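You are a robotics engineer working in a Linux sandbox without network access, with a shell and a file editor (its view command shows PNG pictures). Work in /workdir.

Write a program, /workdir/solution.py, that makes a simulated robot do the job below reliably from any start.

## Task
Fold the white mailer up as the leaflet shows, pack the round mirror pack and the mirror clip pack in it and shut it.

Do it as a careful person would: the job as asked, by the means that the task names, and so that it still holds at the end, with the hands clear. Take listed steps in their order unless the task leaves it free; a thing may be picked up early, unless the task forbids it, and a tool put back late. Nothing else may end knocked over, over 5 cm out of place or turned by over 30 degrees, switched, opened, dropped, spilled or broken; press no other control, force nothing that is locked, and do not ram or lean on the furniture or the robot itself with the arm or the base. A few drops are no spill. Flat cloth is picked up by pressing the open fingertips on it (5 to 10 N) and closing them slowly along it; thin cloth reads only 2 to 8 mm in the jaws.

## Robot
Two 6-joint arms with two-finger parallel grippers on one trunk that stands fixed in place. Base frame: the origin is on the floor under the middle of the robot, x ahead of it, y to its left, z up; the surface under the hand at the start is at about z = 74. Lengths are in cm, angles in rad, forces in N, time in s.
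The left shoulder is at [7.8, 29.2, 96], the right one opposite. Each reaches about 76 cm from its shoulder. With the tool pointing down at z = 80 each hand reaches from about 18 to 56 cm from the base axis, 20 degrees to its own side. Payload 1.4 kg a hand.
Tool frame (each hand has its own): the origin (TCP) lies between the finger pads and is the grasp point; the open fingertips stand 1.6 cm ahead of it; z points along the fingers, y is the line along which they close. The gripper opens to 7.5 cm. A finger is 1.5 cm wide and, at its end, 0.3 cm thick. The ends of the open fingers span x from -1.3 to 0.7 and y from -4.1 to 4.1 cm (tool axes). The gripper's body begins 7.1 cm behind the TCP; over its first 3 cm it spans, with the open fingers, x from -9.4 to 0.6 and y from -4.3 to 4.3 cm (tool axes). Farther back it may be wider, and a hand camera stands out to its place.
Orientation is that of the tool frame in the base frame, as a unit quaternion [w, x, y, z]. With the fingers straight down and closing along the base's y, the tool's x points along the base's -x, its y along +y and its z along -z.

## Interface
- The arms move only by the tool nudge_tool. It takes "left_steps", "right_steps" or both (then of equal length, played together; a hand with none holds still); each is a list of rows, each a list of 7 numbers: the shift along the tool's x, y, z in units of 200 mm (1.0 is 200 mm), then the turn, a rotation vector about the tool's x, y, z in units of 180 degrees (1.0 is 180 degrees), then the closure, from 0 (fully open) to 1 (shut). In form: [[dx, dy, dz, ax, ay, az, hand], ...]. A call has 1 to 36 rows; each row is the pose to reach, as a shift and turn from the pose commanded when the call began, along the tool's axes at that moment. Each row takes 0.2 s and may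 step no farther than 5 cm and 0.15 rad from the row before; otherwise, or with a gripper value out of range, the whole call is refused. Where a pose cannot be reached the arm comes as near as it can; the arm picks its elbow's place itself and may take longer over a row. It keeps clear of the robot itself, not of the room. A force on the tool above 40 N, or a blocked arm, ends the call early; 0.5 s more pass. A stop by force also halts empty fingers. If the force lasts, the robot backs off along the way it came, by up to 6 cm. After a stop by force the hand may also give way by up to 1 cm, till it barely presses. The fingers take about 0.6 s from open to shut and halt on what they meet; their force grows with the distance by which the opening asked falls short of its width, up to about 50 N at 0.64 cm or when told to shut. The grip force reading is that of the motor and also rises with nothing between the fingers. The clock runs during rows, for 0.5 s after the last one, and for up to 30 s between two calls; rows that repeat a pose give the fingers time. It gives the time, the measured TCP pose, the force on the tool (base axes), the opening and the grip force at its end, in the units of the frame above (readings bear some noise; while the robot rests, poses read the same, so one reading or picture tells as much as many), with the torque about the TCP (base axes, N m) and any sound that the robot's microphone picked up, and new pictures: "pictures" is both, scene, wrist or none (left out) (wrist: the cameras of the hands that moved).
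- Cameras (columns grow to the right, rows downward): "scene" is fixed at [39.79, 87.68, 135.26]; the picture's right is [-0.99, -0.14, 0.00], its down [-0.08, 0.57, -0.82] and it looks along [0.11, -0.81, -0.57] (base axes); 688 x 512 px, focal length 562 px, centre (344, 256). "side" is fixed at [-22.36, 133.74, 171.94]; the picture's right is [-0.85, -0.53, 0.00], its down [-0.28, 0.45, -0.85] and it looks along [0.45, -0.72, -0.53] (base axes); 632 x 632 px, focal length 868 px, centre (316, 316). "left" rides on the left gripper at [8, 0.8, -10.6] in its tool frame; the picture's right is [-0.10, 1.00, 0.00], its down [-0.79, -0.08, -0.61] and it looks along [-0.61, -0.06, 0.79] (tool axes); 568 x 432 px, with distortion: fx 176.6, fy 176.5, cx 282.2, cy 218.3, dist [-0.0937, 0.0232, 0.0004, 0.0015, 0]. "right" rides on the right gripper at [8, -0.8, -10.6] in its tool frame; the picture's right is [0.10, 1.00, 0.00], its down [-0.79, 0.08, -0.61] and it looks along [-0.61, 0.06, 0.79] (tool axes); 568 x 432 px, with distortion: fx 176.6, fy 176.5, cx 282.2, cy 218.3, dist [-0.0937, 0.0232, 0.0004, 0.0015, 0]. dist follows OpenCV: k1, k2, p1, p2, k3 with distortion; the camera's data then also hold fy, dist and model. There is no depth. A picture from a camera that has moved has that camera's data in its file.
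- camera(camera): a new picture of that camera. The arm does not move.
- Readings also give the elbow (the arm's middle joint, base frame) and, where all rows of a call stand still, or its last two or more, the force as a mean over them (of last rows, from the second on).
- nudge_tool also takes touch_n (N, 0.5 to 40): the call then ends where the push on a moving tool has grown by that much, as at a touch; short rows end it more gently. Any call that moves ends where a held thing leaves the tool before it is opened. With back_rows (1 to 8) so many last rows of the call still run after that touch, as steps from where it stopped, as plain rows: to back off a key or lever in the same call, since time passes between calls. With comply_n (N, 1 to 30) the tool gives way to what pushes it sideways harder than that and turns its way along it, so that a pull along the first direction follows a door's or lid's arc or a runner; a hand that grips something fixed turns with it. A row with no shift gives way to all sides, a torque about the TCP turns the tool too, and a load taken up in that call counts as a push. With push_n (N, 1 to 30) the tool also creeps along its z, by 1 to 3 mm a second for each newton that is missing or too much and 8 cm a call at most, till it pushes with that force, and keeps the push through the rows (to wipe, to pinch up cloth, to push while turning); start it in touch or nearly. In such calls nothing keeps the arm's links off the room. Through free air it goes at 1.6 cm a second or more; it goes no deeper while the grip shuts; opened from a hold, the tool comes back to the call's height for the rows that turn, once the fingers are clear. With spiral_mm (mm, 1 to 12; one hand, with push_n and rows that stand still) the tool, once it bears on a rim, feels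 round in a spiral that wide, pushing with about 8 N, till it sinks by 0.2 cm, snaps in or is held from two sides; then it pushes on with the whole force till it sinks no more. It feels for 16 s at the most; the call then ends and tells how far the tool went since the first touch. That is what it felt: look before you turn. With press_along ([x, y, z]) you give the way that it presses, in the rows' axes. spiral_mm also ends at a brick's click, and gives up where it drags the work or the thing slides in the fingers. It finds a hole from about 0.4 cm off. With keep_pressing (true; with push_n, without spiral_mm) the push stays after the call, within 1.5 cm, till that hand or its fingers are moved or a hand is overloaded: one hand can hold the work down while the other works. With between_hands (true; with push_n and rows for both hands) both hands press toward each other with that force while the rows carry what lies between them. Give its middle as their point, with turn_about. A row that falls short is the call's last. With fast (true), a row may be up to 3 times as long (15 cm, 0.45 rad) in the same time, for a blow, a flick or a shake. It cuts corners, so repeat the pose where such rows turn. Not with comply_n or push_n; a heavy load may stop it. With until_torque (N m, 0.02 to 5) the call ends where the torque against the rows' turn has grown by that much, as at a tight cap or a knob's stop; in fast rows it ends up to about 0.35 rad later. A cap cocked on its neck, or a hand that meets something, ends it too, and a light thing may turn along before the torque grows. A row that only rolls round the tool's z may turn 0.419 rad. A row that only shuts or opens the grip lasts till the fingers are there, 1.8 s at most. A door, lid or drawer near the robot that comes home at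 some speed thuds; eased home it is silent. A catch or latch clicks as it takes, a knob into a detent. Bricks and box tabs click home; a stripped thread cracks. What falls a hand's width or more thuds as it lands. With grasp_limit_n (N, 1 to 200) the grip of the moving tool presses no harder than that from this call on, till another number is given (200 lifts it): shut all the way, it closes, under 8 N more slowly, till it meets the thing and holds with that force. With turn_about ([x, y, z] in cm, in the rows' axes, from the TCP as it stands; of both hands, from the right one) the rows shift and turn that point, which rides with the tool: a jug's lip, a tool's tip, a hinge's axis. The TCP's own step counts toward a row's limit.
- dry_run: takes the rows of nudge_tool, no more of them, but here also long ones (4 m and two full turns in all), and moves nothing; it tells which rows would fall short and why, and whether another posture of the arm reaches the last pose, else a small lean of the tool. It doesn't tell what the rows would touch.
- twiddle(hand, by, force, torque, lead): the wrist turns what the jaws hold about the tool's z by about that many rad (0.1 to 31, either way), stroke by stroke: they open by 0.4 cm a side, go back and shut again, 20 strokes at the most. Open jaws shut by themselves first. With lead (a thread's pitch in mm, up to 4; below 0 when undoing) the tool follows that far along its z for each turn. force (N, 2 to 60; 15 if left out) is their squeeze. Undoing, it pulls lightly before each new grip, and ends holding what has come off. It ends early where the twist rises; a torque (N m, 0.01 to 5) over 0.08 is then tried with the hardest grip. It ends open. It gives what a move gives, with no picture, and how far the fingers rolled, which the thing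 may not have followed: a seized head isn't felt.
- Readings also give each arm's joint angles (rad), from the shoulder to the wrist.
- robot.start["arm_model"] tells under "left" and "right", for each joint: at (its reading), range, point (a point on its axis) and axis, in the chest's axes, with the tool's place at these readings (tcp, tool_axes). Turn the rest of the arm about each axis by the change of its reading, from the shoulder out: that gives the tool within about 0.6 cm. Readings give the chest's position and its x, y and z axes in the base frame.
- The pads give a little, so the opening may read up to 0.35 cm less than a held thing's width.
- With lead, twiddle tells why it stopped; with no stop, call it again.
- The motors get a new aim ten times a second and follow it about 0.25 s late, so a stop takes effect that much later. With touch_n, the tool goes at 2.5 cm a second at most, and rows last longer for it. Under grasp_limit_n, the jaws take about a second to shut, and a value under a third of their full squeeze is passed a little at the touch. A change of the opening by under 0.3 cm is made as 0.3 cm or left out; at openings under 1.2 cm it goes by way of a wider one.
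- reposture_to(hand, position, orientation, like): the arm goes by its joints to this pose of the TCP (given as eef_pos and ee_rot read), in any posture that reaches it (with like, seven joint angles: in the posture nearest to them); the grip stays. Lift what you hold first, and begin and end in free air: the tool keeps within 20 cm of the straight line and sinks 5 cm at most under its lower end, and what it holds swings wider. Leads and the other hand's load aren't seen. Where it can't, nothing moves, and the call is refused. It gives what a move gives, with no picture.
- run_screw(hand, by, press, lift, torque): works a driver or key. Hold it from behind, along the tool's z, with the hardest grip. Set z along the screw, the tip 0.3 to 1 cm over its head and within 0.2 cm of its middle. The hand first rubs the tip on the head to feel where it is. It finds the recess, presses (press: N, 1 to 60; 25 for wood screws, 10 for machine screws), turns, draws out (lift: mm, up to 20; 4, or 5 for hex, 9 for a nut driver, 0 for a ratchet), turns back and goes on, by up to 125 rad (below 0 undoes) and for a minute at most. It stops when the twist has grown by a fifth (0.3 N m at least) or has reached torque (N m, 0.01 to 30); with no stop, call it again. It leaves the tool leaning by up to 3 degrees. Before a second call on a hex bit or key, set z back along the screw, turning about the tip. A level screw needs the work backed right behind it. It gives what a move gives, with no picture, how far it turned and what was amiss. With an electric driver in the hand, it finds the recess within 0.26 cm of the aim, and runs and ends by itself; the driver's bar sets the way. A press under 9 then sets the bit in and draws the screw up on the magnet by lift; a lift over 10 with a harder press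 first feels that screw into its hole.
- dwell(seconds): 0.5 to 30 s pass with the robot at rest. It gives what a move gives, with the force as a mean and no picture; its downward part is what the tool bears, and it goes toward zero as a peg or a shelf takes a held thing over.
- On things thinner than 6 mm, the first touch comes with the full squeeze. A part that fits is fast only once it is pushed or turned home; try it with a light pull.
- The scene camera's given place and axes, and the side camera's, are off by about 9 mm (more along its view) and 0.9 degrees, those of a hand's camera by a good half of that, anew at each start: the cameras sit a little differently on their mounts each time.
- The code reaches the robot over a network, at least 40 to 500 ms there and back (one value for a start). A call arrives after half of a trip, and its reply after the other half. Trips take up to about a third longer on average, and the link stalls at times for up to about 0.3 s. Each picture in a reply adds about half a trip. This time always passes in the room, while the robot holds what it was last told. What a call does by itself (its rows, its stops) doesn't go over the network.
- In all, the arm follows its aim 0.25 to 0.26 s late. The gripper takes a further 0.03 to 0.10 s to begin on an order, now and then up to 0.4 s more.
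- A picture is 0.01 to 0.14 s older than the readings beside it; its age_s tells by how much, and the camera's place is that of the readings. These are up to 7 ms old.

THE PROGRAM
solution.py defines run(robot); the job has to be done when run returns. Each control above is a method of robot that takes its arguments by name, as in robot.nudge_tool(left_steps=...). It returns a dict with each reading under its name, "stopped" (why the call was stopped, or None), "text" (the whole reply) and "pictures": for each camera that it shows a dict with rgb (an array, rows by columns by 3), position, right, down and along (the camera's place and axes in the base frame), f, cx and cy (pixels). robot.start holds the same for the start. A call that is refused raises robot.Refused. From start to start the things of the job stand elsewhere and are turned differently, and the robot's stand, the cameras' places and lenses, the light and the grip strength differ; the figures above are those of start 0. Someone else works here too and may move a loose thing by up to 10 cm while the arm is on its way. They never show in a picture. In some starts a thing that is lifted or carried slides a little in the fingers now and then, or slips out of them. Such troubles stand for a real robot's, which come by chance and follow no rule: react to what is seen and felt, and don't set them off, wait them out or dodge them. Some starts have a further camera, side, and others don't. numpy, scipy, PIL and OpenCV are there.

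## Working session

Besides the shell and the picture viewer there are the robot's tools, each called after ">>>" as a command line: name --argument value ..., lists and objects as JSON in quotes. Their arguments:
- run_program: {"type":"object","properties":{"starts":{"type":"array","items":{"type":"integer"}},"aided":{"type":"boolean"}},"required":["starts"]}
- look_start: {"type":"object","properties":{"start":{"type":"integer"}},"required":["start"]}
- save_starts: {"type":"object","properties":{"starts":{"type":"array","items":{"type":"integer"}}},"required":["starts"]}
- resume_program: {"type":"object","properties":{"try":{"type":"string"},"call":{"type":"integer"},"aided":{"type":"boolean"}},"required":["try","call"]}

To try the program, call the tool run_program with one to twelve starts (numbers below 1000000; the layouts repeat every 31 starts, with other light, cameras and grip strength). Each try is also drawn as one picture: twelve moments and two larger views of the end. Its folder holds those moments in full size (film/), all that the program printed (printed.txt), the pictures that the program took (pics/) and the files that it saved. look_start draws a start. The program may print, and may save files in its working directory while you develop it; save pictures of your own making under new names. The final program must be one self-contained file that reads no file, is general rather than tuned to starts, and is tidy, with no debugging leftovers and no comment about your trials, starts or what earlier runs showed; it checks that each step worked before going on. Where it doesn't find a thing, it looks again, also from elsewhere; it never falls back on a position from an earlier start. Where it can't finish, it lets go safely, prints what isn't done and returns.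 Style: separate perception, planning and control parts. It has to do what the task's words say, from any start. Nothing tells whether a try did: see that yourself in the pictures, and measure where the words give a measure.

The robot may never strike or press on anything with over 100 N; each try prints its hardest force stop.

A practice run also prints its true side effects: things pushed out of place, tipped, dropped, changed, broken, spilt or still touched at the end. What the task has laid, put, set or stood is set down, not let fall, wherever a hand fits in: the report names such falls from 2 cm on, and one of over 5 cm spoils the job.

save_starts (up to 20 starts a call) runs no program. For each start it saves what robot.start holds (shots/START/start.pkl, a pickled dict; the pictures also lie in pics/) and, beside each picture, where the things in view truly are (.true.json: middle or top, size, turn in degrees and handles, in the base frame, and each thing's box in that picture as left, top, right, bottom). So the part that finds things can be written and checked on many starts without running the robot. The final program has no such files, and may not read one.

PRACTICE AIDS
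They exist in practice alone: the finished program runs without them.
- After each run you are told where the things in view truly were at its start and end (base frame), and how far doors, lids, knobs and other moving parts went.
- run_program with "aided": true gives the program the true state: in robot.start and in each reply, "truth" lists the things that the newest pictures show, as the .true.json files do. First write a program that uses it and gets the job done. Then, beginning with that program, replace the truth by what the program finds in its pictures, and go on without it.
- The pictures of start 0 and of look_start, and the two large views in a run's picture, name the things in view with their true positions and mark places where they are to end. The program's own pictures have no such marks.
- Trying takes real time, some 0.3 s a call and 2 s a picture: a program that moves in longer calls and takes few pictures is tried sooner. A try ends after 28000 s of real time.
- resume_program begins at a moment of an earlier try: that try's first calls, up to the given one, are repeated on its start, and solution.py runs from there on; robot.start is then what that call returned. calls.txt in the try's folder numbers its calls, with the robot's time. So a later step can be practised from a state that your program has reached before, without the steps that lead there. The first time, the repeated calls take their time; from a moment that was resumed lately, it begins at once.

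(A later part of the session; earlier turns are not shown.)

```bash
cd /workdir && cat src/4_control.py
```

```text
# ======================================================================================
# Control
# ======================================================================================

Target = namedtuple('Target', 'pose opening wrench speed rows')
Row = namedtuple('Row', 'commands targets')
MOST_ROWS, LONGEST_ROW, WIDEST_TURN = 36, 4.9, 0.145


def read_pose(reply, name):
    w, x, y, z = reply[f'{name}_ee_rot']
    return pose(Rotation.from_quat((x, y, z, w)).as_matrix(), reply[f'{name}_eef_pos'])


class Hand:
    """One arm: what it reads, what it was last told, and how to tell it to reach true poses."""

    def __init__(self, name, start):
        self.name = name
        self.command = read_pose(start, name)
        mount = inverse(self.command) @ camera_pose(start['pictures'][name])
        self.arm = Arm(start['arm_model'][name], np.array(start['chest position']), mount)
        self.doubt = 0.0                # how far the robot's command may be from this one
        self.trend = np.zeros(6)        # the way each joint last moved
        self.read(start)
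        self.target = Target(self.pose, self.opening, np.zeros(6), 0, 0)

    def read(self, reply):
        self.measured, self.opening = read_pose(reply, self.name), reply[f'{self.name}_opening']
        self.q = self.arm.solve(self.measured, np.array(reply[f'{self.name}_joint angles'])[Arm.JOINTS], true=False)[0]

    @property
    def pose(self):
        return self.arm.true_chain(self.q)[0]

    def stay(self):
        self.target = Target(self.pose, self.target.opening, np.zeros(6), 0, 0)

    def commands(self, path):
        """For each target, the pose to ask for: ahead by the joints' friction and by their give."""
        arm, trend, commands = self.arm, self.trend, []
        last_q = arm.solve(self.target.pose, self.q)[0]
        last_give = arm.deflection(last_q, self.target.wrench)
        for target in path:
            q, miss = arm.solve(target.pose, last_q)
            if miss > 0.8:
                raise Trouble(f'a pose is out of the {self.name} arm\'s reach')
            give = arm.deflection(q, target.wrench)
            motion, ease = q - last_q + 0.1 * (give - last_give), 2 / max(target.rows, 1)
            trend = trend + np.clip(np.where(np.abs(motion) > 0.0003 * ease, np.sign(motion), trend) - trend, -ease, ease)
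            aim = q + trend * arm.friction_lag(q) + give - Arm.DRIFT
            commands.append(arm.chain(np.clip(aim, arm.low + 0.01, arm.high - 0.01))[0])
            last_q, last_give = q, give
        return commands, trend

    def row(self, command, opening):
        step = inverse(self.command) @ command
        return [float(v) for v in (*step[:3, 3] / 20, *to_rotvec(step[:3, :3]) / np.pi, np.clip(1 - opening / SPAN, 0, 1))]


def interpolate(routes):
    """Routes of targets, played together, as equally long paths with one target a row."""
    longest = max(map(len, routes))
    routes = [route + route[-1:] * (longest - len(route)) for route in routes]
    paths = [[] for _ in routes]
    for i in range(1, longest):
        count = 1
        for a, b in (route[i - 1:i + 1] for route in routes):
            distance, angle = gap(a.pose, b.pose)
            count = max(count, b.rows, distance / b.speed, angle / min(0.1, 0.08 * b.speed),
                        np.linalg.norm(b.wrench - a.wrench) / (3 * b.speed))
        for path, (a, b) in zip(paths, (route[i - 1:i + 1] for route in routes)):
            path += [Target(between(a.pose, b.pose, u, TIP), a.opening + u * (b.opening - a.opening),
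                            a.wrench + u * (b.wrench - a.wrench), b.speed, b.rows)
                     for u in np.linspace(0, 1, int(np.ceil(count - 1e-6)) + 1)[1:]]
    return paths


def within_limits(last, rows):
    """The rows, with more put in wherever a command steps too far from the one before."""
    steps = []
    for row in rows:
        parts = np.max([np.divide(gap(a, b), (LONGEST_ROW, WIDEST_TURN)) for a, b in zip(last, row.commands)])
        steps += [row._replace(commands=[between(a, b, u, ZERO) for a, b in zip(last, row.commands)])
                  for u in np.linspace(0, 1, int(parts) + 2)[1:]]
        last = row.commands
    return steps


class Motion:
    """All talk with the robot."""

    def __init__(self, robot):
        self.robot = robot
        self.hands = {name: Hand(name, robot.start) for name in HANDS}
        self.clicks = 0

    def call(self, tool, **arguments):
        try:
            reply = getattr(self.robot, tool)(**arguments)
        except self.robot.Refused as refusal:
            raise Trouble(f'{tool} was refused: {refusal}') from refusal
        if 'left_eef_pos' in reply:
            for hand in self.hands.values():
                hand.read(reply)
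        self.clicks += sum(line.count('click') for line in reply['text'].splitlines() if line.startswith('heard'))
        return reply

    def wait(self, seconds):
        self.call('dwell', seconds=seconds)

    def view(self, name, picture=None):
        picture = picture or self.call('camera', camera=name)['pictures'][name]
        own, other = self.hands[name], self.hands[OTHER[name]]
        solids = own.arm.solids(own.q, own.opening)[:-1] + other.arm.solids(other.q, other.opening)
        return View(picture, own.arm.camera(own.q), solids)

    def follow(self, routes, hold=1, grip=None):
        """Plays routes of targets (by hand's name); then `hold` rows stand still."""
        hands = [self.hands[name] for name in routes]
        paths = interpolate([[hand.target] + routes[hand.name] for hand in hands])
        commands, trends = zip(*(hand.commands(path) for hand, path in zip(hands, paths)))
        for hand, trend in zip(hands, trends):
            hand.trend = trend
        rows = [Row(*pair) for pair in zip(zip(*commands), zip(*paths))]
        rows += rows[-1:] * hold
        while rows:
            rows = within_limits([hand.command for hand in hands], rows)
            rows = rows[self.play(hands, rows[:MOST_ROWS], {} if grip is None else {'grasp_limit_n': grip}):]

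    def play(self, hands, rows, options):
        """Sends rows to the robot, and tells how many of them are done."""
        steps = {f'{hand.name}_steps': [hand.row(row.commands[k], row.targets[k].opening) for row in rows]
                 for k, hand in enumerate(hands)}
        reply = self.call('nudge_tool', **steps, **options)
        slip = re.search(r'row (\d+).*left the tool', reply['stopped'] or '')
        short = re.search(r'out of reach.*?row (\d+).*short by ([\d.]+) cm and ([\d.]+) rad', reply['text'])
        done = int((slip or short)[1]) if slip or short else len(rows)
        for hand, command, target in zip(hands, *rows[done - 1]):
            hand.command, hand.target = command, target
        # Card that slides off open jaws is reported like a dropped load, and does no harm.
        if slip and any(hand.target.opening > 0.5 for hand in hands):
            self.take_stop(resuming=[hand for hand in self.hands.values() if hand not in hands])
        elif reply['stopped']:
            self.take_stop(resuming=[])
            for hand in self.hands.values():
                hand.stay()
            raise Trouble(reply['stopped'].split(';')[0])
        elif short:
            for hand in hands:
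                hand.doubt += 0.1 + float(short[2]) + 5 * float(short[3])
            if max(hand.doubt for hand in hands) > 1.5:
                raise Trouble('an arm fell short of its way')
        return done

    def take_stop(self, resuming):
        """A stop leaves both hands commanded to where they stand; those resuming go back to their commands."""
        commands = [hand.command for hand in resuming]
        for hand in self.hands.values():
            hand.command, hand.doubt = hand.measured, 0.1
        for hand, command in zip(resuming, commands):
            self.play([hand], within_limits([hand.command], [Row([command], [hand.target])] * 2), {})

    def anchor(self, name):
        """Makes sure, in free air, that the robot holds the very command that the hand believes."""
        hand = self.hands[name]
        if hand.doubt:
            x, y, z, w = Rotation.from_matrix(hand.command[:3, :3]).as_quat()
            self.call('reposture_to', hand=name, position=hand.command[:3, 3].tolist(),
                      orientation=[float(v) for v in (w, x, y, z)], like=np.insert(hand.q, 2, 0).tolist())
            hand.doubt = 0.0


class Work:
    """The hands as seen from a frame on the table; if mirrored, left and right change places."""

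    def __init__(self, motion, frame, mirrored=False):
        self.motion, self.frame, self.wait = motion, frame, motion.wait
        self.flip = np.diag([1, -1 if mirrored else 1, 1, 1.0])
        self.hands = {role: motion.hands[OTHER[role] if mirrored else role] for role in HANDS}

    def local(self, M):
        return self.flip @ inverse(self.frame) @ M @ self.flip

    def tip(self, role, point=TIP):
        return apply(self.local(self.hands[role].pose), point)

    def aim(self, role):
        return self.local(self.hands[role].target.pose)

    def opening(self, role):
        return self.hands[role].opening

    def targets(self, role, route):
        M, opening, targets = self.aim(role), self.hands[role].target.opening, []
        to_base = (self.frame @ self.flip)[:3, :3]
        for w in route:
            M = placing(w.point, (apply(M, w.point) if w.p is None else w.p) + w.shift, M[:3, :3] if w.R is None else w.R)
            opening = opening if w.opening is None else w.opening
            wrench = np.r_[to_base @ w.force, self.flip[1, 1] * to_base @ w.torque]
            targets.append(Target(self.frame @ self.flip @ M @ self.flip, opening, wrench, w.speed, w.rows))
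        return targets

    def reaches(self, role, route):
        hand = self.hands[role]
        return all(hand.arm.reaches(target.pose, hand.q) for target in self.targets(role, route))

    def first_reachable(self, role, waypoints):
        hand = self.hands[role]
        return next((w for w in waypoints if hand.arm.solve(self.targets(role, [w])[0].pose, hand.q)[1] < 0.3), waypoints[-1])

    def move(self, left=None, right=None, hold=1, grip=None):
        routes = {self.hands[role].name: self.targets(role, route if isinstance(route, list) else [route])
                  for role, route in zip(HANDS, (left, right)) if route is not None}
        self.motion.follow(routes, hold, grip)


# ---- Skills: each plays its routes and reacts to what the hands feel ----------------------------

def drag(work, mailer, frame, force=7):
    """Both hands press on the card and slide it to a new frame."""
    level, down, change = vec(1, 1, 0), -force * UP, inverse(mailer.frame) @ frame
    grips = [grip for grip in drag_grips(mailer, frame) if all(
        work.reaches(role, [w.but(0, 0, -2), w.but(0, 0, 8), w.but(p=apply(change, w.p) - 2 * UP)]) for role, w in grip.items())]
    if not grips:
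        raise GiveUp('the mailer lies out of reach')
    work.move(*(pressing(w.p[:2], w.R, 0.6 * force, 10) for w in grips[0].values()))
    goals, pull, distance = {role: apply(change, work.tip(role)) for role in HANDS}, 0.55, np.inf
    for _ in range(30):
        rests = {role: (goals[role] - work.tip(role)) * level for role in HANDS}
        distance, before = max(map(np.linalg.norm, rests.values())), distance
        pull = min(1.0, pull + 0.1 * (distance > before - 0.3))
        if distance < 0.5:
            break
        work.move(*(Waypoint(work.tip(role) + rest * min(1.1, 2 / distance), speed=0.8,
                             force=down + pull * force * rest / max(distance, 1)) for role, rest in rests.items()), hold=0)
    work.move(*([Waypoint(work.tip(role), force=down, speed=1)] + letting_up(8) for role in HANDS))


def tow(work, frame):
    """The left hand takes the front wall between its fingers and leads the mailer to a new frame."""
    grip = Waypoint(vec(-6.5, 2.5, 4), leaning(-90, -90, 20))
    if sideways(work.frame):
        work.move(over_the_top()[::-1])
    work.move([grip.but(0, 0, 9, opening=4.1), grip.but(speed=1.5)])
    work.move(Waypoint(opening=0), hold=6, grip=20)
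    work = Work(work.motion, frame)
    work.move(grip.but(0, 0, 0.1, speed=1))
    work.move(Waypoint(opening=4.1), hold=2)
    work.move([by(0, 0, 10)] + over_the_top() * sideways(frame))


def lift_flap(work, flap, tries, force=15):
    """Pinches a flat flap between its hinge and its edge, and levers the edge up."""
    R, down = astride(flap.outward, flap.lean), -force * UP
    room = flap.room + (0, 0.3, -0.25)[tries % 3]
    middle = vec(TIP[0] - np.clip(5 * R[2, 0], -0.7, 0.7), 0, TIP[2])
    aim = place = flap.hinge + flap.outward * (flap.length + room - SPAN / 2)
    work.move([Waypoint(place + 9 * UP, R, SPAN, middle), Waypoint(place + 3 * UP, point=middle)])
    for retry in (True, True, False):
        work.move([Waypoint(aim + UP, point=middle, speed=1), Waypoint(aim, point=middle, speed=0.4),
                   Waypoint(force=down, speed=1)])
        error = (work.tip('left', middle) - place) @ flap.outward
        if abs(error) < 0.2 or not retry:
            break
        aim = aim - error * flap.outward
        work.move([Waypoint(speed=1.5), by(0, 0, 1.5, speed=1)])
    # The outer finger sticks on the table unless the hand draws it a little toward the edge.
    drawn = down - 1.5 * flap.outward
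    work.move(Waypoint(opening=SPAN - max(0.35, room + error), force=drawn), hold=4, grip=30)
    work.move(Waypoint(opening=flap.length - 2.2, force=drawn), hold=3, grip=13)
    pivot = fingertip(-R[:, 1] @ flap.outward, work.opening('left'), middle[0])
    work.move(flap_pivot(flap, R, pivot, apply(work.aim('left'), pivot) * (1, 1, 0) + 0.1 * UP, down))
    work.wait(flap.rest + 4 * tries)
    work.move([Waypoint(opening=SPAN, force=0.8 * down), Waypoint(speed=1), by(*(2 * flap.outward + 2.6 * UP), speed=1),
               by(*(3 * flap.outward + 5 * UP), R=R)])


def hold_floor(work, spot, R, force):
    work.move(right=pressing(spot, R, force, 10))


def raise_back_wall(work, mailer, top):
    hold_floor(work, (-2, -3), leaning(90, 10, 30), 16)
    work.move(wing_scoop() if mailer['back'] < 10 else wing_approach(mailer))
    work.move(Waypoint(opening=0), hold=8, grip=25)
    if not 0.08 < work.opening('left') < 0.8:
        raise Trouble('the jaws missed the wing')
    work.move(back_wall_overfold(mailer['back'], top))
    work.wait(25)
    work.move(back_wall_return())
    work.move(Waypoint(opening=4.5), hold=3)
    work.move(wing_release())
    work.move(right=letting_up(10))


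def raise_front_wall(work, mailer, top, force=19):
    def braced(route):
        work.move(route, [Waypoint(force=vec(-0.6 * w.force[0], 0, -force)) for w in route])

    approach, fold, back = front_wall_sweep(mailer['front'], top)
    hold_floor(work, (1.8, -5.5), leaning(85, 80, 27), force)
    work.move(approach, grip=30)
    braced(fold)
    work.wait(25)
    braced(back)
    work.move(by(-1, 1, 6))
    work.move(right=letting_up(10))


def ease_front_wall(work, angle):
    hold_floor(work, (0, -6.5), leaning(90, 90, 22), 12)
    work.move(front_wall_ease(angle))
    work.move(right=letting_up(10))


def fold_ear(work, mailer, wall, top):
    """The holding fingers also keep the front wall from tipping in, which would wedge its ear on the side wall."""
    fold, back = ear_fold(mailer, wall, top)
    hold_floor(work, (-4.4 if wall == 'front' else 0, -5.5), leaning(90, 90, 20), 12)
    work.move(fold)
    work.wait(15)
    work.move(back)
    work.move(right=letting_up(10))


def right_wall(work, mailer, wall):
    """Pushes an ear down on the floor, which sets its wall upright."""
    grip = ear_handle(mailer, wall, mailer[wall])
    work.move([grip.but(-2, 0, 7, opening=3.6), grip.but(-0.5, 0, 3), grip.but(speed=1)])
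    work.move(Waypoint(opening=0), hold=6, grip=8)
    work.move(ear_handle(mailer, wall, 92).but(force=-4 * UP, speed=0.4), hold=5)
    work.move(Waypoint(opening=3.6), hold=3)
    work.move([by(-0.5, 0, 3, speed=1.5), by(-2, 0, 4)])


def seat_side_wall(work):
    """A hard pinch brings the tabs over their slots; then the gripper's body presses the wall down."""
    approach, pinch, press = side_wall_seat()
    work.move(approach)
    work.move(pinch, hold=6, grip=45)
    if work.opening('left') < 0.55:
        raise Trouble('the side wall has slipped off the finger')
    work.move(press, grip=9)


def raise_outer_wall(work, mailer):
    """Lifts a flat outer wall by its inner wall, where that is bent too far for a finger to roll both."""
    start, slope = mailer['left outer'], mailer['left outer'] + bend_of(mailer)
    hold_floor(work, (0, -5.5), leaning(90, 90, 20), 14)
    work.move([inner_wall_handle(start, slope, 7).but(opening=4.5, speed=3), inner_wall_handle(start, slope)])
    work.move(Waypoint(opening=0), hold=8, grip=30)
    if not 0.08 < work.opening('left') < 0.8:
        raise Trouble('the jaws missed the inner wall')
    work.move([inner_wall_handle(outer, np.interp(outer, (start, 80), (slope, 110))) for outer in np.linspace(start, 80, 6)])
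    work.wait(10)
    work.move([inner_wall_handle(outer, 105) for outer in (65, 50, 40)])
    work.move([Waypoint(opening=3.5, rows=4), inner_wall_handle(40, 105, 5).but(speed=2)])
    work.move(right=letting_up(10))


def raise_side_wall(work, mailer):
    up, back = side_wall_raise(mailer)
    hold_floor(work, (0, -5.5), leaning(90, 90, 20), 14)
    work.move(up, grip=30)
    work.wait(8)
    work.move(back)
    work.move(right=letting_up(10))


def close_side_wall(work, mailer):
    """Rolls a side wall over the ears and presses it down until its tabs click home."""
    hold_floor(work, (-3.2, -5), leaning(90, 90, 20), 14)
    approach, roll = side_wall_roll(mailer)
    work.move(approach, grip=30)
    work.move(roll)
    if work.tip('left')[2] > apply(work.aim('left'), TIP)[2] + 1.8:
        raise Trouble('the inner wall did not go down')
    work.wait(8)
    seat_side_wall(work)
    work.move(right=letting_up(10))


def choose_grasp(work, pack, frame):
    """The pack's place, its yaw as the jaws will hold it, and the tool's axes, within the arm's reach."""
    frame, shoulder = work.local(frame), work.local(pose(p=work.hands['left'].arm.points[1]))[:3, 3]
    p = frame[:3, 3]
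    beyond = 1.5 * (p - shoulder) * (1, 1, 0) / np.linalg.norm((p - shoulder)[:2])
    for yaw, R in grasp_axes(pack, frame, shoulder):
        if work.reaches('left', [hovering(p + beyond + 5 * UP, R), *reaching_for(p + beyond, R)]):
            return p, yaw, R
    raise GiveUp(f'the {pack.name} lies out of reach')


def grasp_pack(work, pack, p, R):
    work.move(reaching_for(p, R))
    work.move(Waypoint(opening=0), hold=8, grip=25)
    check_hold(work, pack)


def holds(work, pack):
    return abs(work.opening('left') - pack.size[1]) < 0.6


def check_hold(work, pack):
    if not holds(work, pack):
        raise Trouble(f'the {pack.name} is not in the jaws, which are {work.opening("left"):.1f} cm apart')


def carry_pack(work, pack, p, R, height):
    """Lifts the held pack so high and sets it down at p; if the way is barred, where it came from."""
    def set_down(spot, axes):
        work.move(Waypoint(spot + (1.1 + height) * UP, axes, point=GRASP_POINT, speed=2))
        check_hold(work, pack)
        work.move(setting_down(spot, axes))
        check_hold(work, pack)
        work.move(Waypoint(opening=min(SPAN, pack.size[1] + 1.2)), hold=3)
        work.move(by(0, 0, max(height, 7), speed=2))

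    origin = apply(work.aim('left'), GRASP_POINT) - 1.1 * UP, work.aim('left')[:3, :3]
    try:
        work.move([by(0, 0, 1.5, speed=1), by(0, 0, height - 1.5, speed=2)])
        check_hold(work, pack)
        set_down(p, R)
    except Trouble:
        if holds(work, pack):
            work.move(by(0, 0, 1.1 + height - work.tip('left', GRASP_POINT)[2], speed=1.5))
            set_down(*origin)
        raise


def hold_tray(work):
    hold_floor(work, (-3.4, -4), leaning(90, 72, 25), 16)


def crease_by_handle(work, routes, squeeze, rest):
    approach, fold, back = routes
    hold_tray(work)
    work.move(approach)
    work.move(Waypoint(opening=1.9, speed=1))
    work.move(Waypoint(opening=0), hold=6, grip=squeeze)
    if not 0.08 < work.opening('left') < 1.0:
        raise Trouble(f'the jaws missed the flap and are {work.opening("left"):.1f} cm apart')
    work.move(fold)
    work.wait(rest)
    work.move(back)
    work.move(Waypoint(opening=3.5), hold=2)
    work.move(by(*(-7 * work.aim('left')[:3, 2])))
    work.move(right=letting_up(10))


def flatten_wing(work, mailer, top):
    fold, back = wing_flatten(mailer, top)
    hold_tray(work)
    work.move(fold, grip=20)
    work.wait(15)
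    work.move(back)
    work.move(right=letting_up(10))


def lower_lid(work, mailer, depth):
    """The left hand swings the lid over from behind until it stays leaning forward."""
    start, stop = rise_of(mailer), wall_stop('front', -9.8)
    first = lid_push(start, start + 10)
    work.move([first.but(4, 0, 3, speed=3), first])
    work.move(right=[stop.but(-5, 0, 4, speed=3), stop.but(-1.5, 0, 0, speed=3), stop])
    work.move([lid_push(start, rise) for rise in np.linspace(start, 60, 6)])
    work.move(right=by(-10, 0, 3))
    work.move([lid_push(start, rise) for rise in np.linspace(55, depth, 2)])
    work.wait(3)
    work.move([lid_push(start, rise, 0) for rise in (58, 70, 80)] + [Waypoint(vec(12, 0, 13), from_behind(45))])


def shut_lid(work, mailer, top):
    """The right hand leads the lid's front corner down and the tuck flap in, while the left one backs up the box."""
    def braced(*route):
        work.move([stop.pushing(-max(w.force[0] - 0.5, 0) * EX, 0.05) for w in route], list(route))

    stop, clear, extra = wall_stop('back', 12), Waypoint(vec(-16, 0, 22), pointing(0, 70), SPAN), ZERO
    first = lid_corner(rise_of(mailer), mailer['tuck'])
    work.move([stop.but(3, 0, 1, speed=3), stop])
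    work.move(right=[clear, first.but(0, 0, 3, speed=3), first.but(0, 0, 0.5)], grip=40)
    for corner in tuck_way(mailer, top):
        corner = corner.but(*(0.1 * extra), force=corner.force + extra)
        braced(corner)
        behind = corner.p - work.tip('right', corner.point) + (work.tip('left') - stop.p) * EX
        extra = extra + np.clip(1.5 * behind * (1, 0, 1), -1.2, 1.2)
    shut = lid_corner(0, 90, 15, 60)
    braced(lid_corner(8, 95, 15, 58), shut, shut.but(force=-14 * UP))
    work.wait(25)
    work.move([Waypoint(), by(5, 0, 5)], [Waypoint(speed=1), by(-2, 0, 4, speed=1.5), clear])
```

```bash
cd /workdir && cat src/5_job.py; tail -32 src/3_planning.py
```

```text
# ======================================================================================
# The job
# ======================================================================================

# A skill gets the hands, the mailer as its side sees it and the number of earlier tries.
# The outcome gives the angles at which the creases are expected to come to rest.
Step = namedtuple('Step', 'name station side skill outcome')
MOST_TRIES = 6
SIDE_WALL = {f'left {panel}': 90 for panel in ('outer', 'top', 'inner', 'front ear', 'back ear')}


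def wall_steps(mailer, edge):
    """The front and the back wall can be overfolded only while their ears stand out."""
    if mailer['back'] < 10 and mailer['left wing'] < 11:
        yield Step('lifting a wing', 'back', 'left', lambda w, m, n: lift_flap(w, WING_FLAP, n), {'left wing': 16})
    if mailer['back'] < 74:
        yield Step('raising the back wall', 'back', 'left', lambda w, m, n: raise_back_wall(w, m, 158),
                   {'back': 83, 'lid': -27, 'left wing': 15, 'left back ear': -41, 'right back ear': -41})
    if mailer['front'] < LIFTED and not front_overhangs(edge):
        yield Step('lifting the front wall', 'front', 'left', lambda w, m, n: lift_flap(w, FRONT_FLAP, n), {'front': 11})
    if mailer['front'] < 76:
        yield Step('raising the front wall', 'front' if front_overhangs(edge) else 'sweep', 'left',
                   lambda w, m, n: raise_front_wall(w, m, 155 + 3 * n), {'front': 90, 'left front ear': -42, 'right front ear': -42})
    if mailer['front'] > 89:
        yield Step('easing the front wall', 'tray', 'left', lambda w, m, n: ease_front_wall(w, 79 - 3 * n), {'front': 84})


def tray_steps(mailer, edge, latched, tries):
    """The steps still needed to make a tray of the blank, in the leaflet's order."""
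    open_sides = [side for side in HANDS if side not in latched]
    if not any(tries[f'folding the {name}'] and mailer[name] > 40 for name in CREASES if name.endswith('ear')):
        yield from wall_steps(mailer, edge)
    for side in open_sides:
        for wall in ('front', 'back'):
            if mailer[f'{side} {wall} ear'] < 75 and mailer[f'{side} outer'] < 20:
                yield Step(f'folding the {side} {wall} ear', 'tray', side,
                           lambda w, m, n, wall=wall: fold_ear(w, m, wall, 135 + 4 * n), {f'left {wall} ear': 84})
    for side in open_sides:
        outer, bend = mailer[f'{side} outer'], bend_of(mailer.for_side(side))
        if outer + bend < 6:
            yield Step(f'lifting the {side} wall', 'tray', side, lambda w, m, n: lift_flap(w, INNER_FLAP, n),
                       {'left inner': 13})
        if outer < 20 and bend > 40:
            yield Step(f'raising the {side} wall', 'tray', side, lambda w, m, n: raise_outer_wall(w, m),
                       {'left outer': 42})
        if outer + bend < 50:
            yield Step(f'raising the {side} wall', 'tray', side, lambda w, m, n: raise_side_wall(w, m),
                       {'left outer': 48, 'left top': 3, 'left inner': 14})
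        for wall in ('back', 'front'):
            if not latched and bend < 40 and mailer[wall] < 87 - 3 * tries[f'righting the {wall} wall']:
                yield Step(f'righting the {wall} wall', 'tray', side, lambda w, m, n, wall=wall: right_wall(w, m, wall), {wall: 90})
        yield Step(f'closing the {side} wall', 'tray', side, lambda w, m, n: close_side_wall(w, m),
                   {'front': 88, 'back': 88, **SIDE_WALL})


def lid_steps(mailer):
    """The steps still needed to shut the packed tray."""
    if rise_of(mailer) < 6:
        return
    for side in HANDS:
        if mailer[f'{side} wing'] < 42:
            yield Step(f'creasing the {side} wing', 'lid flaps', side,
                       lambda w, m, n: crease_by_handle(w, wing_crease(m), 12, 4), {'left wing': 57, 'lid': -20})
        if mailer[f'{side} wing'] < 88:
            yield Step(f'folding the {side} wing', 'lid flaps', side,
                       lambda w, m, n: flatten_wing(w, m, 172 + 2 * n), {'left wing': 97, 'lid': -17})
    if mailer['tuck'] < 42:
        yield Step('creasing the tuck flap', 'tuck', 'left',
                   lambda w, m, n: crease_by_handle(w, tuck_crease(m, 92), 40, 20), {'tuck': 54})
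    if rise_of(mailer) > 82:
        yield Step('lowering the lid', 'shut', 'left', lambda w, m, n: lower_lid(w, m, 47 - 6 * n), {'lid': 16, 'back': 91})
    yield Step('shutting the lid', 'shut' if rise_of(mailer) > 60 else 'half shut', 'left', lambda w, m, n: shut_lid(w, m, 124 + 2 * n),
               {'lid': 91, 'back': 91, 'tuck': 89})


class Job:
    def __init__(self, robot):
        self.motion = Motion(robot)
        self.first_views = [self.motion.view(name, robot.start['pictures'][name]) for name in HANDS]
        self.table, self.edge, self.mailer = TABLE, 0, None
        self.packs = {}                 # where each pack was last seen
        self.latched = set()            # the sides whose tabs have clicked home
        self.tries = Counter()
        self.stages = [('finding the mailer', self.survey), ('making room', self.make_room),
                       ('folding the tray', self.fold_tray), ('packing', self.pack), ('shutting the lid', self.shut)]

    def run(self):
        try:
            while self.stages:
                self.stages[0][1]()
                self.stages.pop(0)
            print('The mailer is folded, packed and shut.')
        except (GiveUp, Trouble) as reason:
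            print(f'Gave up ({reason}). Not done: {", ".join(name for name, _ in self.stages)}.')
            self.back_out()

    # ---- Moving about and looking ----------------------------------------------------------

    def on_table(self, side='left'):
        return Work(self.motion, planar(0, 0, 0, self.table), side == 'right')

    def at_mailer(self, side='left'):
        return Work(self.motion, self.mailer.frame, side == 'right')

    def stand_by(self, *offset):
        x, y = np.clip(self.mailer.frame[:2, 3], (34, -8), (44, 8))
        Work(self.motion, planar(x, y, 0, self.table)).move(*both(STANDBY.but(*offset)), hold=2)

    def back_out(self):
        """Lets go of the card, draws the hands straight back and lifts them; a hand that holds the card down goes last."""
        for hand in sorted(self.motion.hands.values(), key=lambda hand: hand.opening < 0.1):
            work = self.on_table(hand.name)
            hand.stay()
            try:
                work.move(Waypoint(opening=0 if hand.opening < 0.1 else 3.5 if hand.opening < 1 else SPAN), hold=4)
                if work.tip('left')[2] < 15 or work.aim('left')[2, 2] > -0.7:
                    work.move(work.first_reachable('left', [by(*(-7 * work.aim('left')[:3, 2] + lift * UP), speed=1.5)
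                                                            for lift in (0, 2, -2, 4)] + [by(0, 0, 5)]))
                work.move(by(0, 0, max(0.1, 15 - work.tip('left')[2])))
                self.motion.anchor(hand.name)
            except Trouble as trouble:
                print(f'The {hand.name} hand could not back out: {trouble}')

    def attempt(self, name, action):
        """Runs an action, counts the try, and backs out of it if it goes wrong; tells whether it ran through."""
        if self.tries[name] >= MOST_TRIES:
            raise GiveUp(f'{name} failed {MOST_TRIES} times')
        self.tries[name] += 1
        try:
            action()
            return True
        except Trouble as trouble:
            print(f'Trouble with {name}: {trouble}')
            self.back_out()
            return False

    def look(self, outcome=None):
        """Brings the mailer's place and angles up to date."""
        for offset in (ZERO, (0, 3, 7), (-2, -3, 3)):
            self.stand_by(*offset)
            for name in HANDS:
                self.motion.anchor(name)
            if self.observe([self.motion.view(name) for name in HANDS], outcome or {}):
                return
        raise GiveUp('the mailer is lost from sight')

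    def observe(self, views, outcome):
        fixed = {crease: angle for side in self.latched for crease, angle in for_side(SIDE_WALL, side).items()}
        if len(self.latched) == 2:
            fixed['front'] = 89
        for view in views:
            view.table_edge = self.edge
        seen = track(views, self.mailer.folded(fixed), outcome, fixed)
        self.mailer = seen or self.mailer
        return seen is not None

    # ---- Finding the mailer --------------------------------------------------------------------

    def survey(self):
        """Finds the flat blank, calibrates the arms on it and finds the table's edge."""
        views = self.first_views
        for _ in range(4):
            self.on_table().move(*both(ASIDE))
            blank = guess_blank(views)
            calibrated = blank is not None and self.calibrate_on(blank)
            self.on_table().move(*both(OVERVIEW), hold=2)
            views = [self.motion.view(name) for name in HANDS]
            if calibrated:
                self.table, self.edge = self.mailer.frame[2, 3], find_table_edge(views, self.mailer)
                self.on_table().move(*both(ASIDE))
                return
        raise GiveUp('the flat mailer was not found')

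    def calibrate_on(self, blank):
        """Tells whether the arms' errors and the blank's place could be found."""
        sightings = self.calibration_tour(blank)
        if len(sightings) < len(CALIBRATION_TOUR) + 3:
            return False
        self.mailer, misses = calibrate({name: hand.arm for name, hand in self.motion.hands.items()}, sightings, blank)
        return max(misses[-1], np.percentile(misses, 75)) < 0.5

    def calibration_tour(self, blank):
        """Each hand looks at the flat blank from several poses; a last look shows whether it has stayed put."""
        sightings = []
        centre = planar(*np.clip(blank.frame[:2, 3], (36, -2), (39, 5)), 0, self.table)
        for name, tour in (('left', CALIBRATION_TOUR), ('right', CALIBRATION_TOUR), ('left', CALIBRATION_TOUR[:1])):
            work = Work(self.motion, centre, name == 'right')
            for waypoint in tour:
                if work.reaches('left', [waypoint]):
                    work.move(waypoint, hold=3)
                    camera = sight_blank(self.motion.view(name), blank)
                    if camera is not None:
                        sightings.append((name, self.motion.hands[name].q, camera))
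            self.on_table(name).move(ASIDE)
        return sightings

    # ---- The packs -----------------------------------------------------------------------------

    def side_for(self, pack):
        y = self.packs[pack][1, 3]
        return 'left' if y > 8 else 'right' if y < -8 else pack.hand

    def see_pack(self, pack, views):
        sighting = find_pack(views, pack, self.mailer)
        if sighting is not None:
            self.packs[pack] = sighting.frame
        return sighting is not None

    def search_pack(self, pack):
        for side in (pack.hand, OTHER[pack.hand]):
            for waypoint in SEARCH_TOUR:
                self.on_table(side).move(waypoint, hold=2)
                found = self.see_pack(pack, [self.motion.view(side)])
                if found:
                    break
            self.on_table(side).move(ASIDE)
            if found:
                return
        raise GiveUp(f'the {pack.name} was not found')

    def take(self, pack):
        """Hovers over a pack until it is seen where it was expected, and grasps it.

        Gives the side, the pack's yaw as the jaws hold it and the tool's axes, as that side sees them."""
        for higher in (0, 0, 3, 6):
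            side = self.side_for(pack)
            work, before = self.on_table(side), self.packs[pack]
            p, yaw, R = choose_grasp(work, pack, before)
            work.move([hovering(p, R).but(0, 0, 5), hovering(p, R).but(0, 0, higher)], hold=2)
            if not self.see_pack(pack, [self.motion.view(side)]):
                work.move(by(0, 0, 6))
                self.search_pack(pack)
            elif gap(before, self.packs[pack])[0] < 1.5:
                p, yaw, R = choose_grasp(work, pack, self.packs[pack])
                work.move(hovering(p, R))
                grasp_pack(work, pack, p, R)
                return side, yaw, R
        raise Trouble(f'the {pack.name} keeps moving')

    def carry(self, pack, goal, height):
        """Brings a pack to a frame and looks at it there."""
        side, yaw, R = self.take(pack)
        work = self.on_table(side)
        seat = work.local(goal)
        carry_pack(work, pack, seat[:3, 3], turn(UP, wrap(heading_of(seat) + 70, 180) - 70 - yaw) @ R, height)
        self.packs[pack] = goal
        seen = self.see_pack(pack, [self.motion.view(side)])
        work.move([by(0, 0, 5), ASIDE])
        if not seen:
            self.search_pack(pack)

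    def park(self, pack, taken):
        side = self.side_for(pack)
        self.on_table(side).move(ASIDE, hold=2)
        ground = free_ground([self.motion.view(side)], self.table, self.edge)
        spot = parking_spot(ground, taken, self.packs[pack][:2, 3], self.motion.hands[side].arm.points[1])
        if spot is None:
            raise GiveUp(f'there is no free place for the {pack.name}')
        self.carry(pack, planar(*spot, -20 * SIGN[side], self.table), 2)

    def make_room(self):
        """Moves the packs out of the area in which the mailer will be folded."""
        stations = plan_stations(self.edge)
        taken = work_area([self.mailer.frame] + [stations[name].frame(self.table) for name in ('back', 'front', 'tray')])
        wider = cv2.dilate(taken.astype(np.uint8), np.ones((7, 7), np.uint8)) > 0
        for pack in PACKS:
            self.search_pack(pack)
            while taken[cell_of(self.packs[pack][:2, 3])]:
                self.attempt(f'moving the {pack.name} aside', lambda: self.park(pack, wider))

    def pack(self):
        for pack in PACKS:
            set_down = False
            while not (set_down and is_packed(pack, self.packs[pack], self.mailer)):
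                self.bring_to('tray')
                self.search_pack(pack)
                self.on_table(OTHER[self.side_for(pack)]).move(ASIDE)
                seat = self.mailer.frame @ planar(*PACK_SEATS[pack.name], 90, CARD)
                set_down = self.attempt(f'packing the {pack.name}', lambda: self.carry(pack, seat, 10))
                self.look()

    # ---- The mailer ----------------------------------------------------------------------------

    def bring_to(self, name):
        station = plan_stations(self.edge)[name]
        frame = station.frame(self.table)
        while not station.holds(self.mailer):
            if self.mailer['front'] > 60:
                self.on_table('right').move(ASIDE)
                self.attempt(f'moving the mailer for {name}', lambda: tow(self.at_mailer(), frame))
            else:
                self.attempt(f'moving the mailer for {name}', lambda: drag(self.at_mailer(), self.mailer, frame))
            self.mailer = Mailer(frame, self.mailer.angles)
            self.look()
        self.tries[f'moving the mailer for {name}'] = 0

    def work_through(self, steps):
        """Does the first step that the mailer's state calls for and looks again, until none is left."""
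        self.look()
        while (step := next(steps(), None)) is not None:
            self.bring_to(step.station)
            again, clicks = self.tries[step.name], self.motion.clicks
            work, mailer = self.at_mailer(step.side), self.mailer.for_side(step.side)
            ran_through = self.attempt(step.name, lambda: step.skill(work, mailer, again))
            closing = step.name.startswith('closing')
            if closing and self.motion.clicks > clicks:
                self.latched.add(step.side)
            self.look(for_side(step.outcome, step.side))
            # A click between two calls goes unheard: a wall that stays shut through a second press is fast, too.
            if closing and ran_through and is_closed(mailer) and is_closed(self.mailer.for_side(step.side)):
                self.latched.add(step.side)

    def fold_tray(self):
        self.work_through(lambda: tray_steps(self.mailer, self.edge, self.latched, self.tries))

    def shut(self):
        self.work_through(lambda: lid_steps(self.mailer))


def run(robot):
    Job(robot).run()
    force = share * np.interp(rise, (0, start - 15, start), (3.5, 1.3, 0)) * frame[:3, 2]
    return Waypoint(touching(frame, 'lid', (23, 0), R), R, 0, speed=1.2).pushing(force)


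def wall_stop(wall, spot):
    """Open jaws against the outside of the front or the back wall, so that the box cannot slide."""
    R = pointing(0, 38) if wall == 'front' else from_behind(36)
    return Waypoint(touching(panel_frames({wall: 90})[wall], wall, (spot, 0), R, np.vstack(fingers(SPAN))),
                    R, SPAN, speed=1)


def lid_corner(rise, tuck, lean=22, dip=None):
    """One finger on the tuck flap and one on the lid; with dip, the one on the lid alone."""
    frames = lid_frames(rise, tuck)
    on_tuck = apply(frames['tuck'], (TUCK_CREASE + np.interp(rise, (14, 28), (2.5, 4)), 0, 0))
    on_lid = apply(frames['lid'], (TUCK_CREASE - 4, 0, 0))
    span, both = on_lid - on_tuck, dip is None
    if both:
        dip = min(90 - np.degrees(np.arctan2(span[2], span[0])), np.interp(rise, (36, 60), (90, 70)))
    R = turn(EY, dip - 90) @ turn(UP, -90) @ turn(EY, -lean) @ DOWN
    opening = min(np.linalg.norm(span), SPAN) if both else SPAN
    force = frames['lid'][:3, 2] * np.interp(rise, (0, 35, 55), (4, 1.5, 0))
    force = force + both * 0.06 * max(tuck - 50, 0) * frames['tuck'][:3, 2]
    finger = fingertip(-R[0, 1] if both else R[0, 1], opening, 0.45)
    return Waypoint(on_tuck if both else on_lid, R, opening, finger, speed=0.8).pushing(force, 0.06)


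def tuck_way(mailer, top):
    """Lower the lid, bend the tuck flap in until it meets the wings, and keep it so while it passes the rim."""
    above = [(min(rise, max(36, rise_of(mailer))), max(tuck, mailer['tuck']))
             for rise, tuck in ((54, 58), (44, 62), (37, 72), (36, 86), (36, 100), (36, 113))]
    return [lid_corner(*state) for state in above + [(36, top), (29, top), (22, top - 4), (15, 108)]]
```

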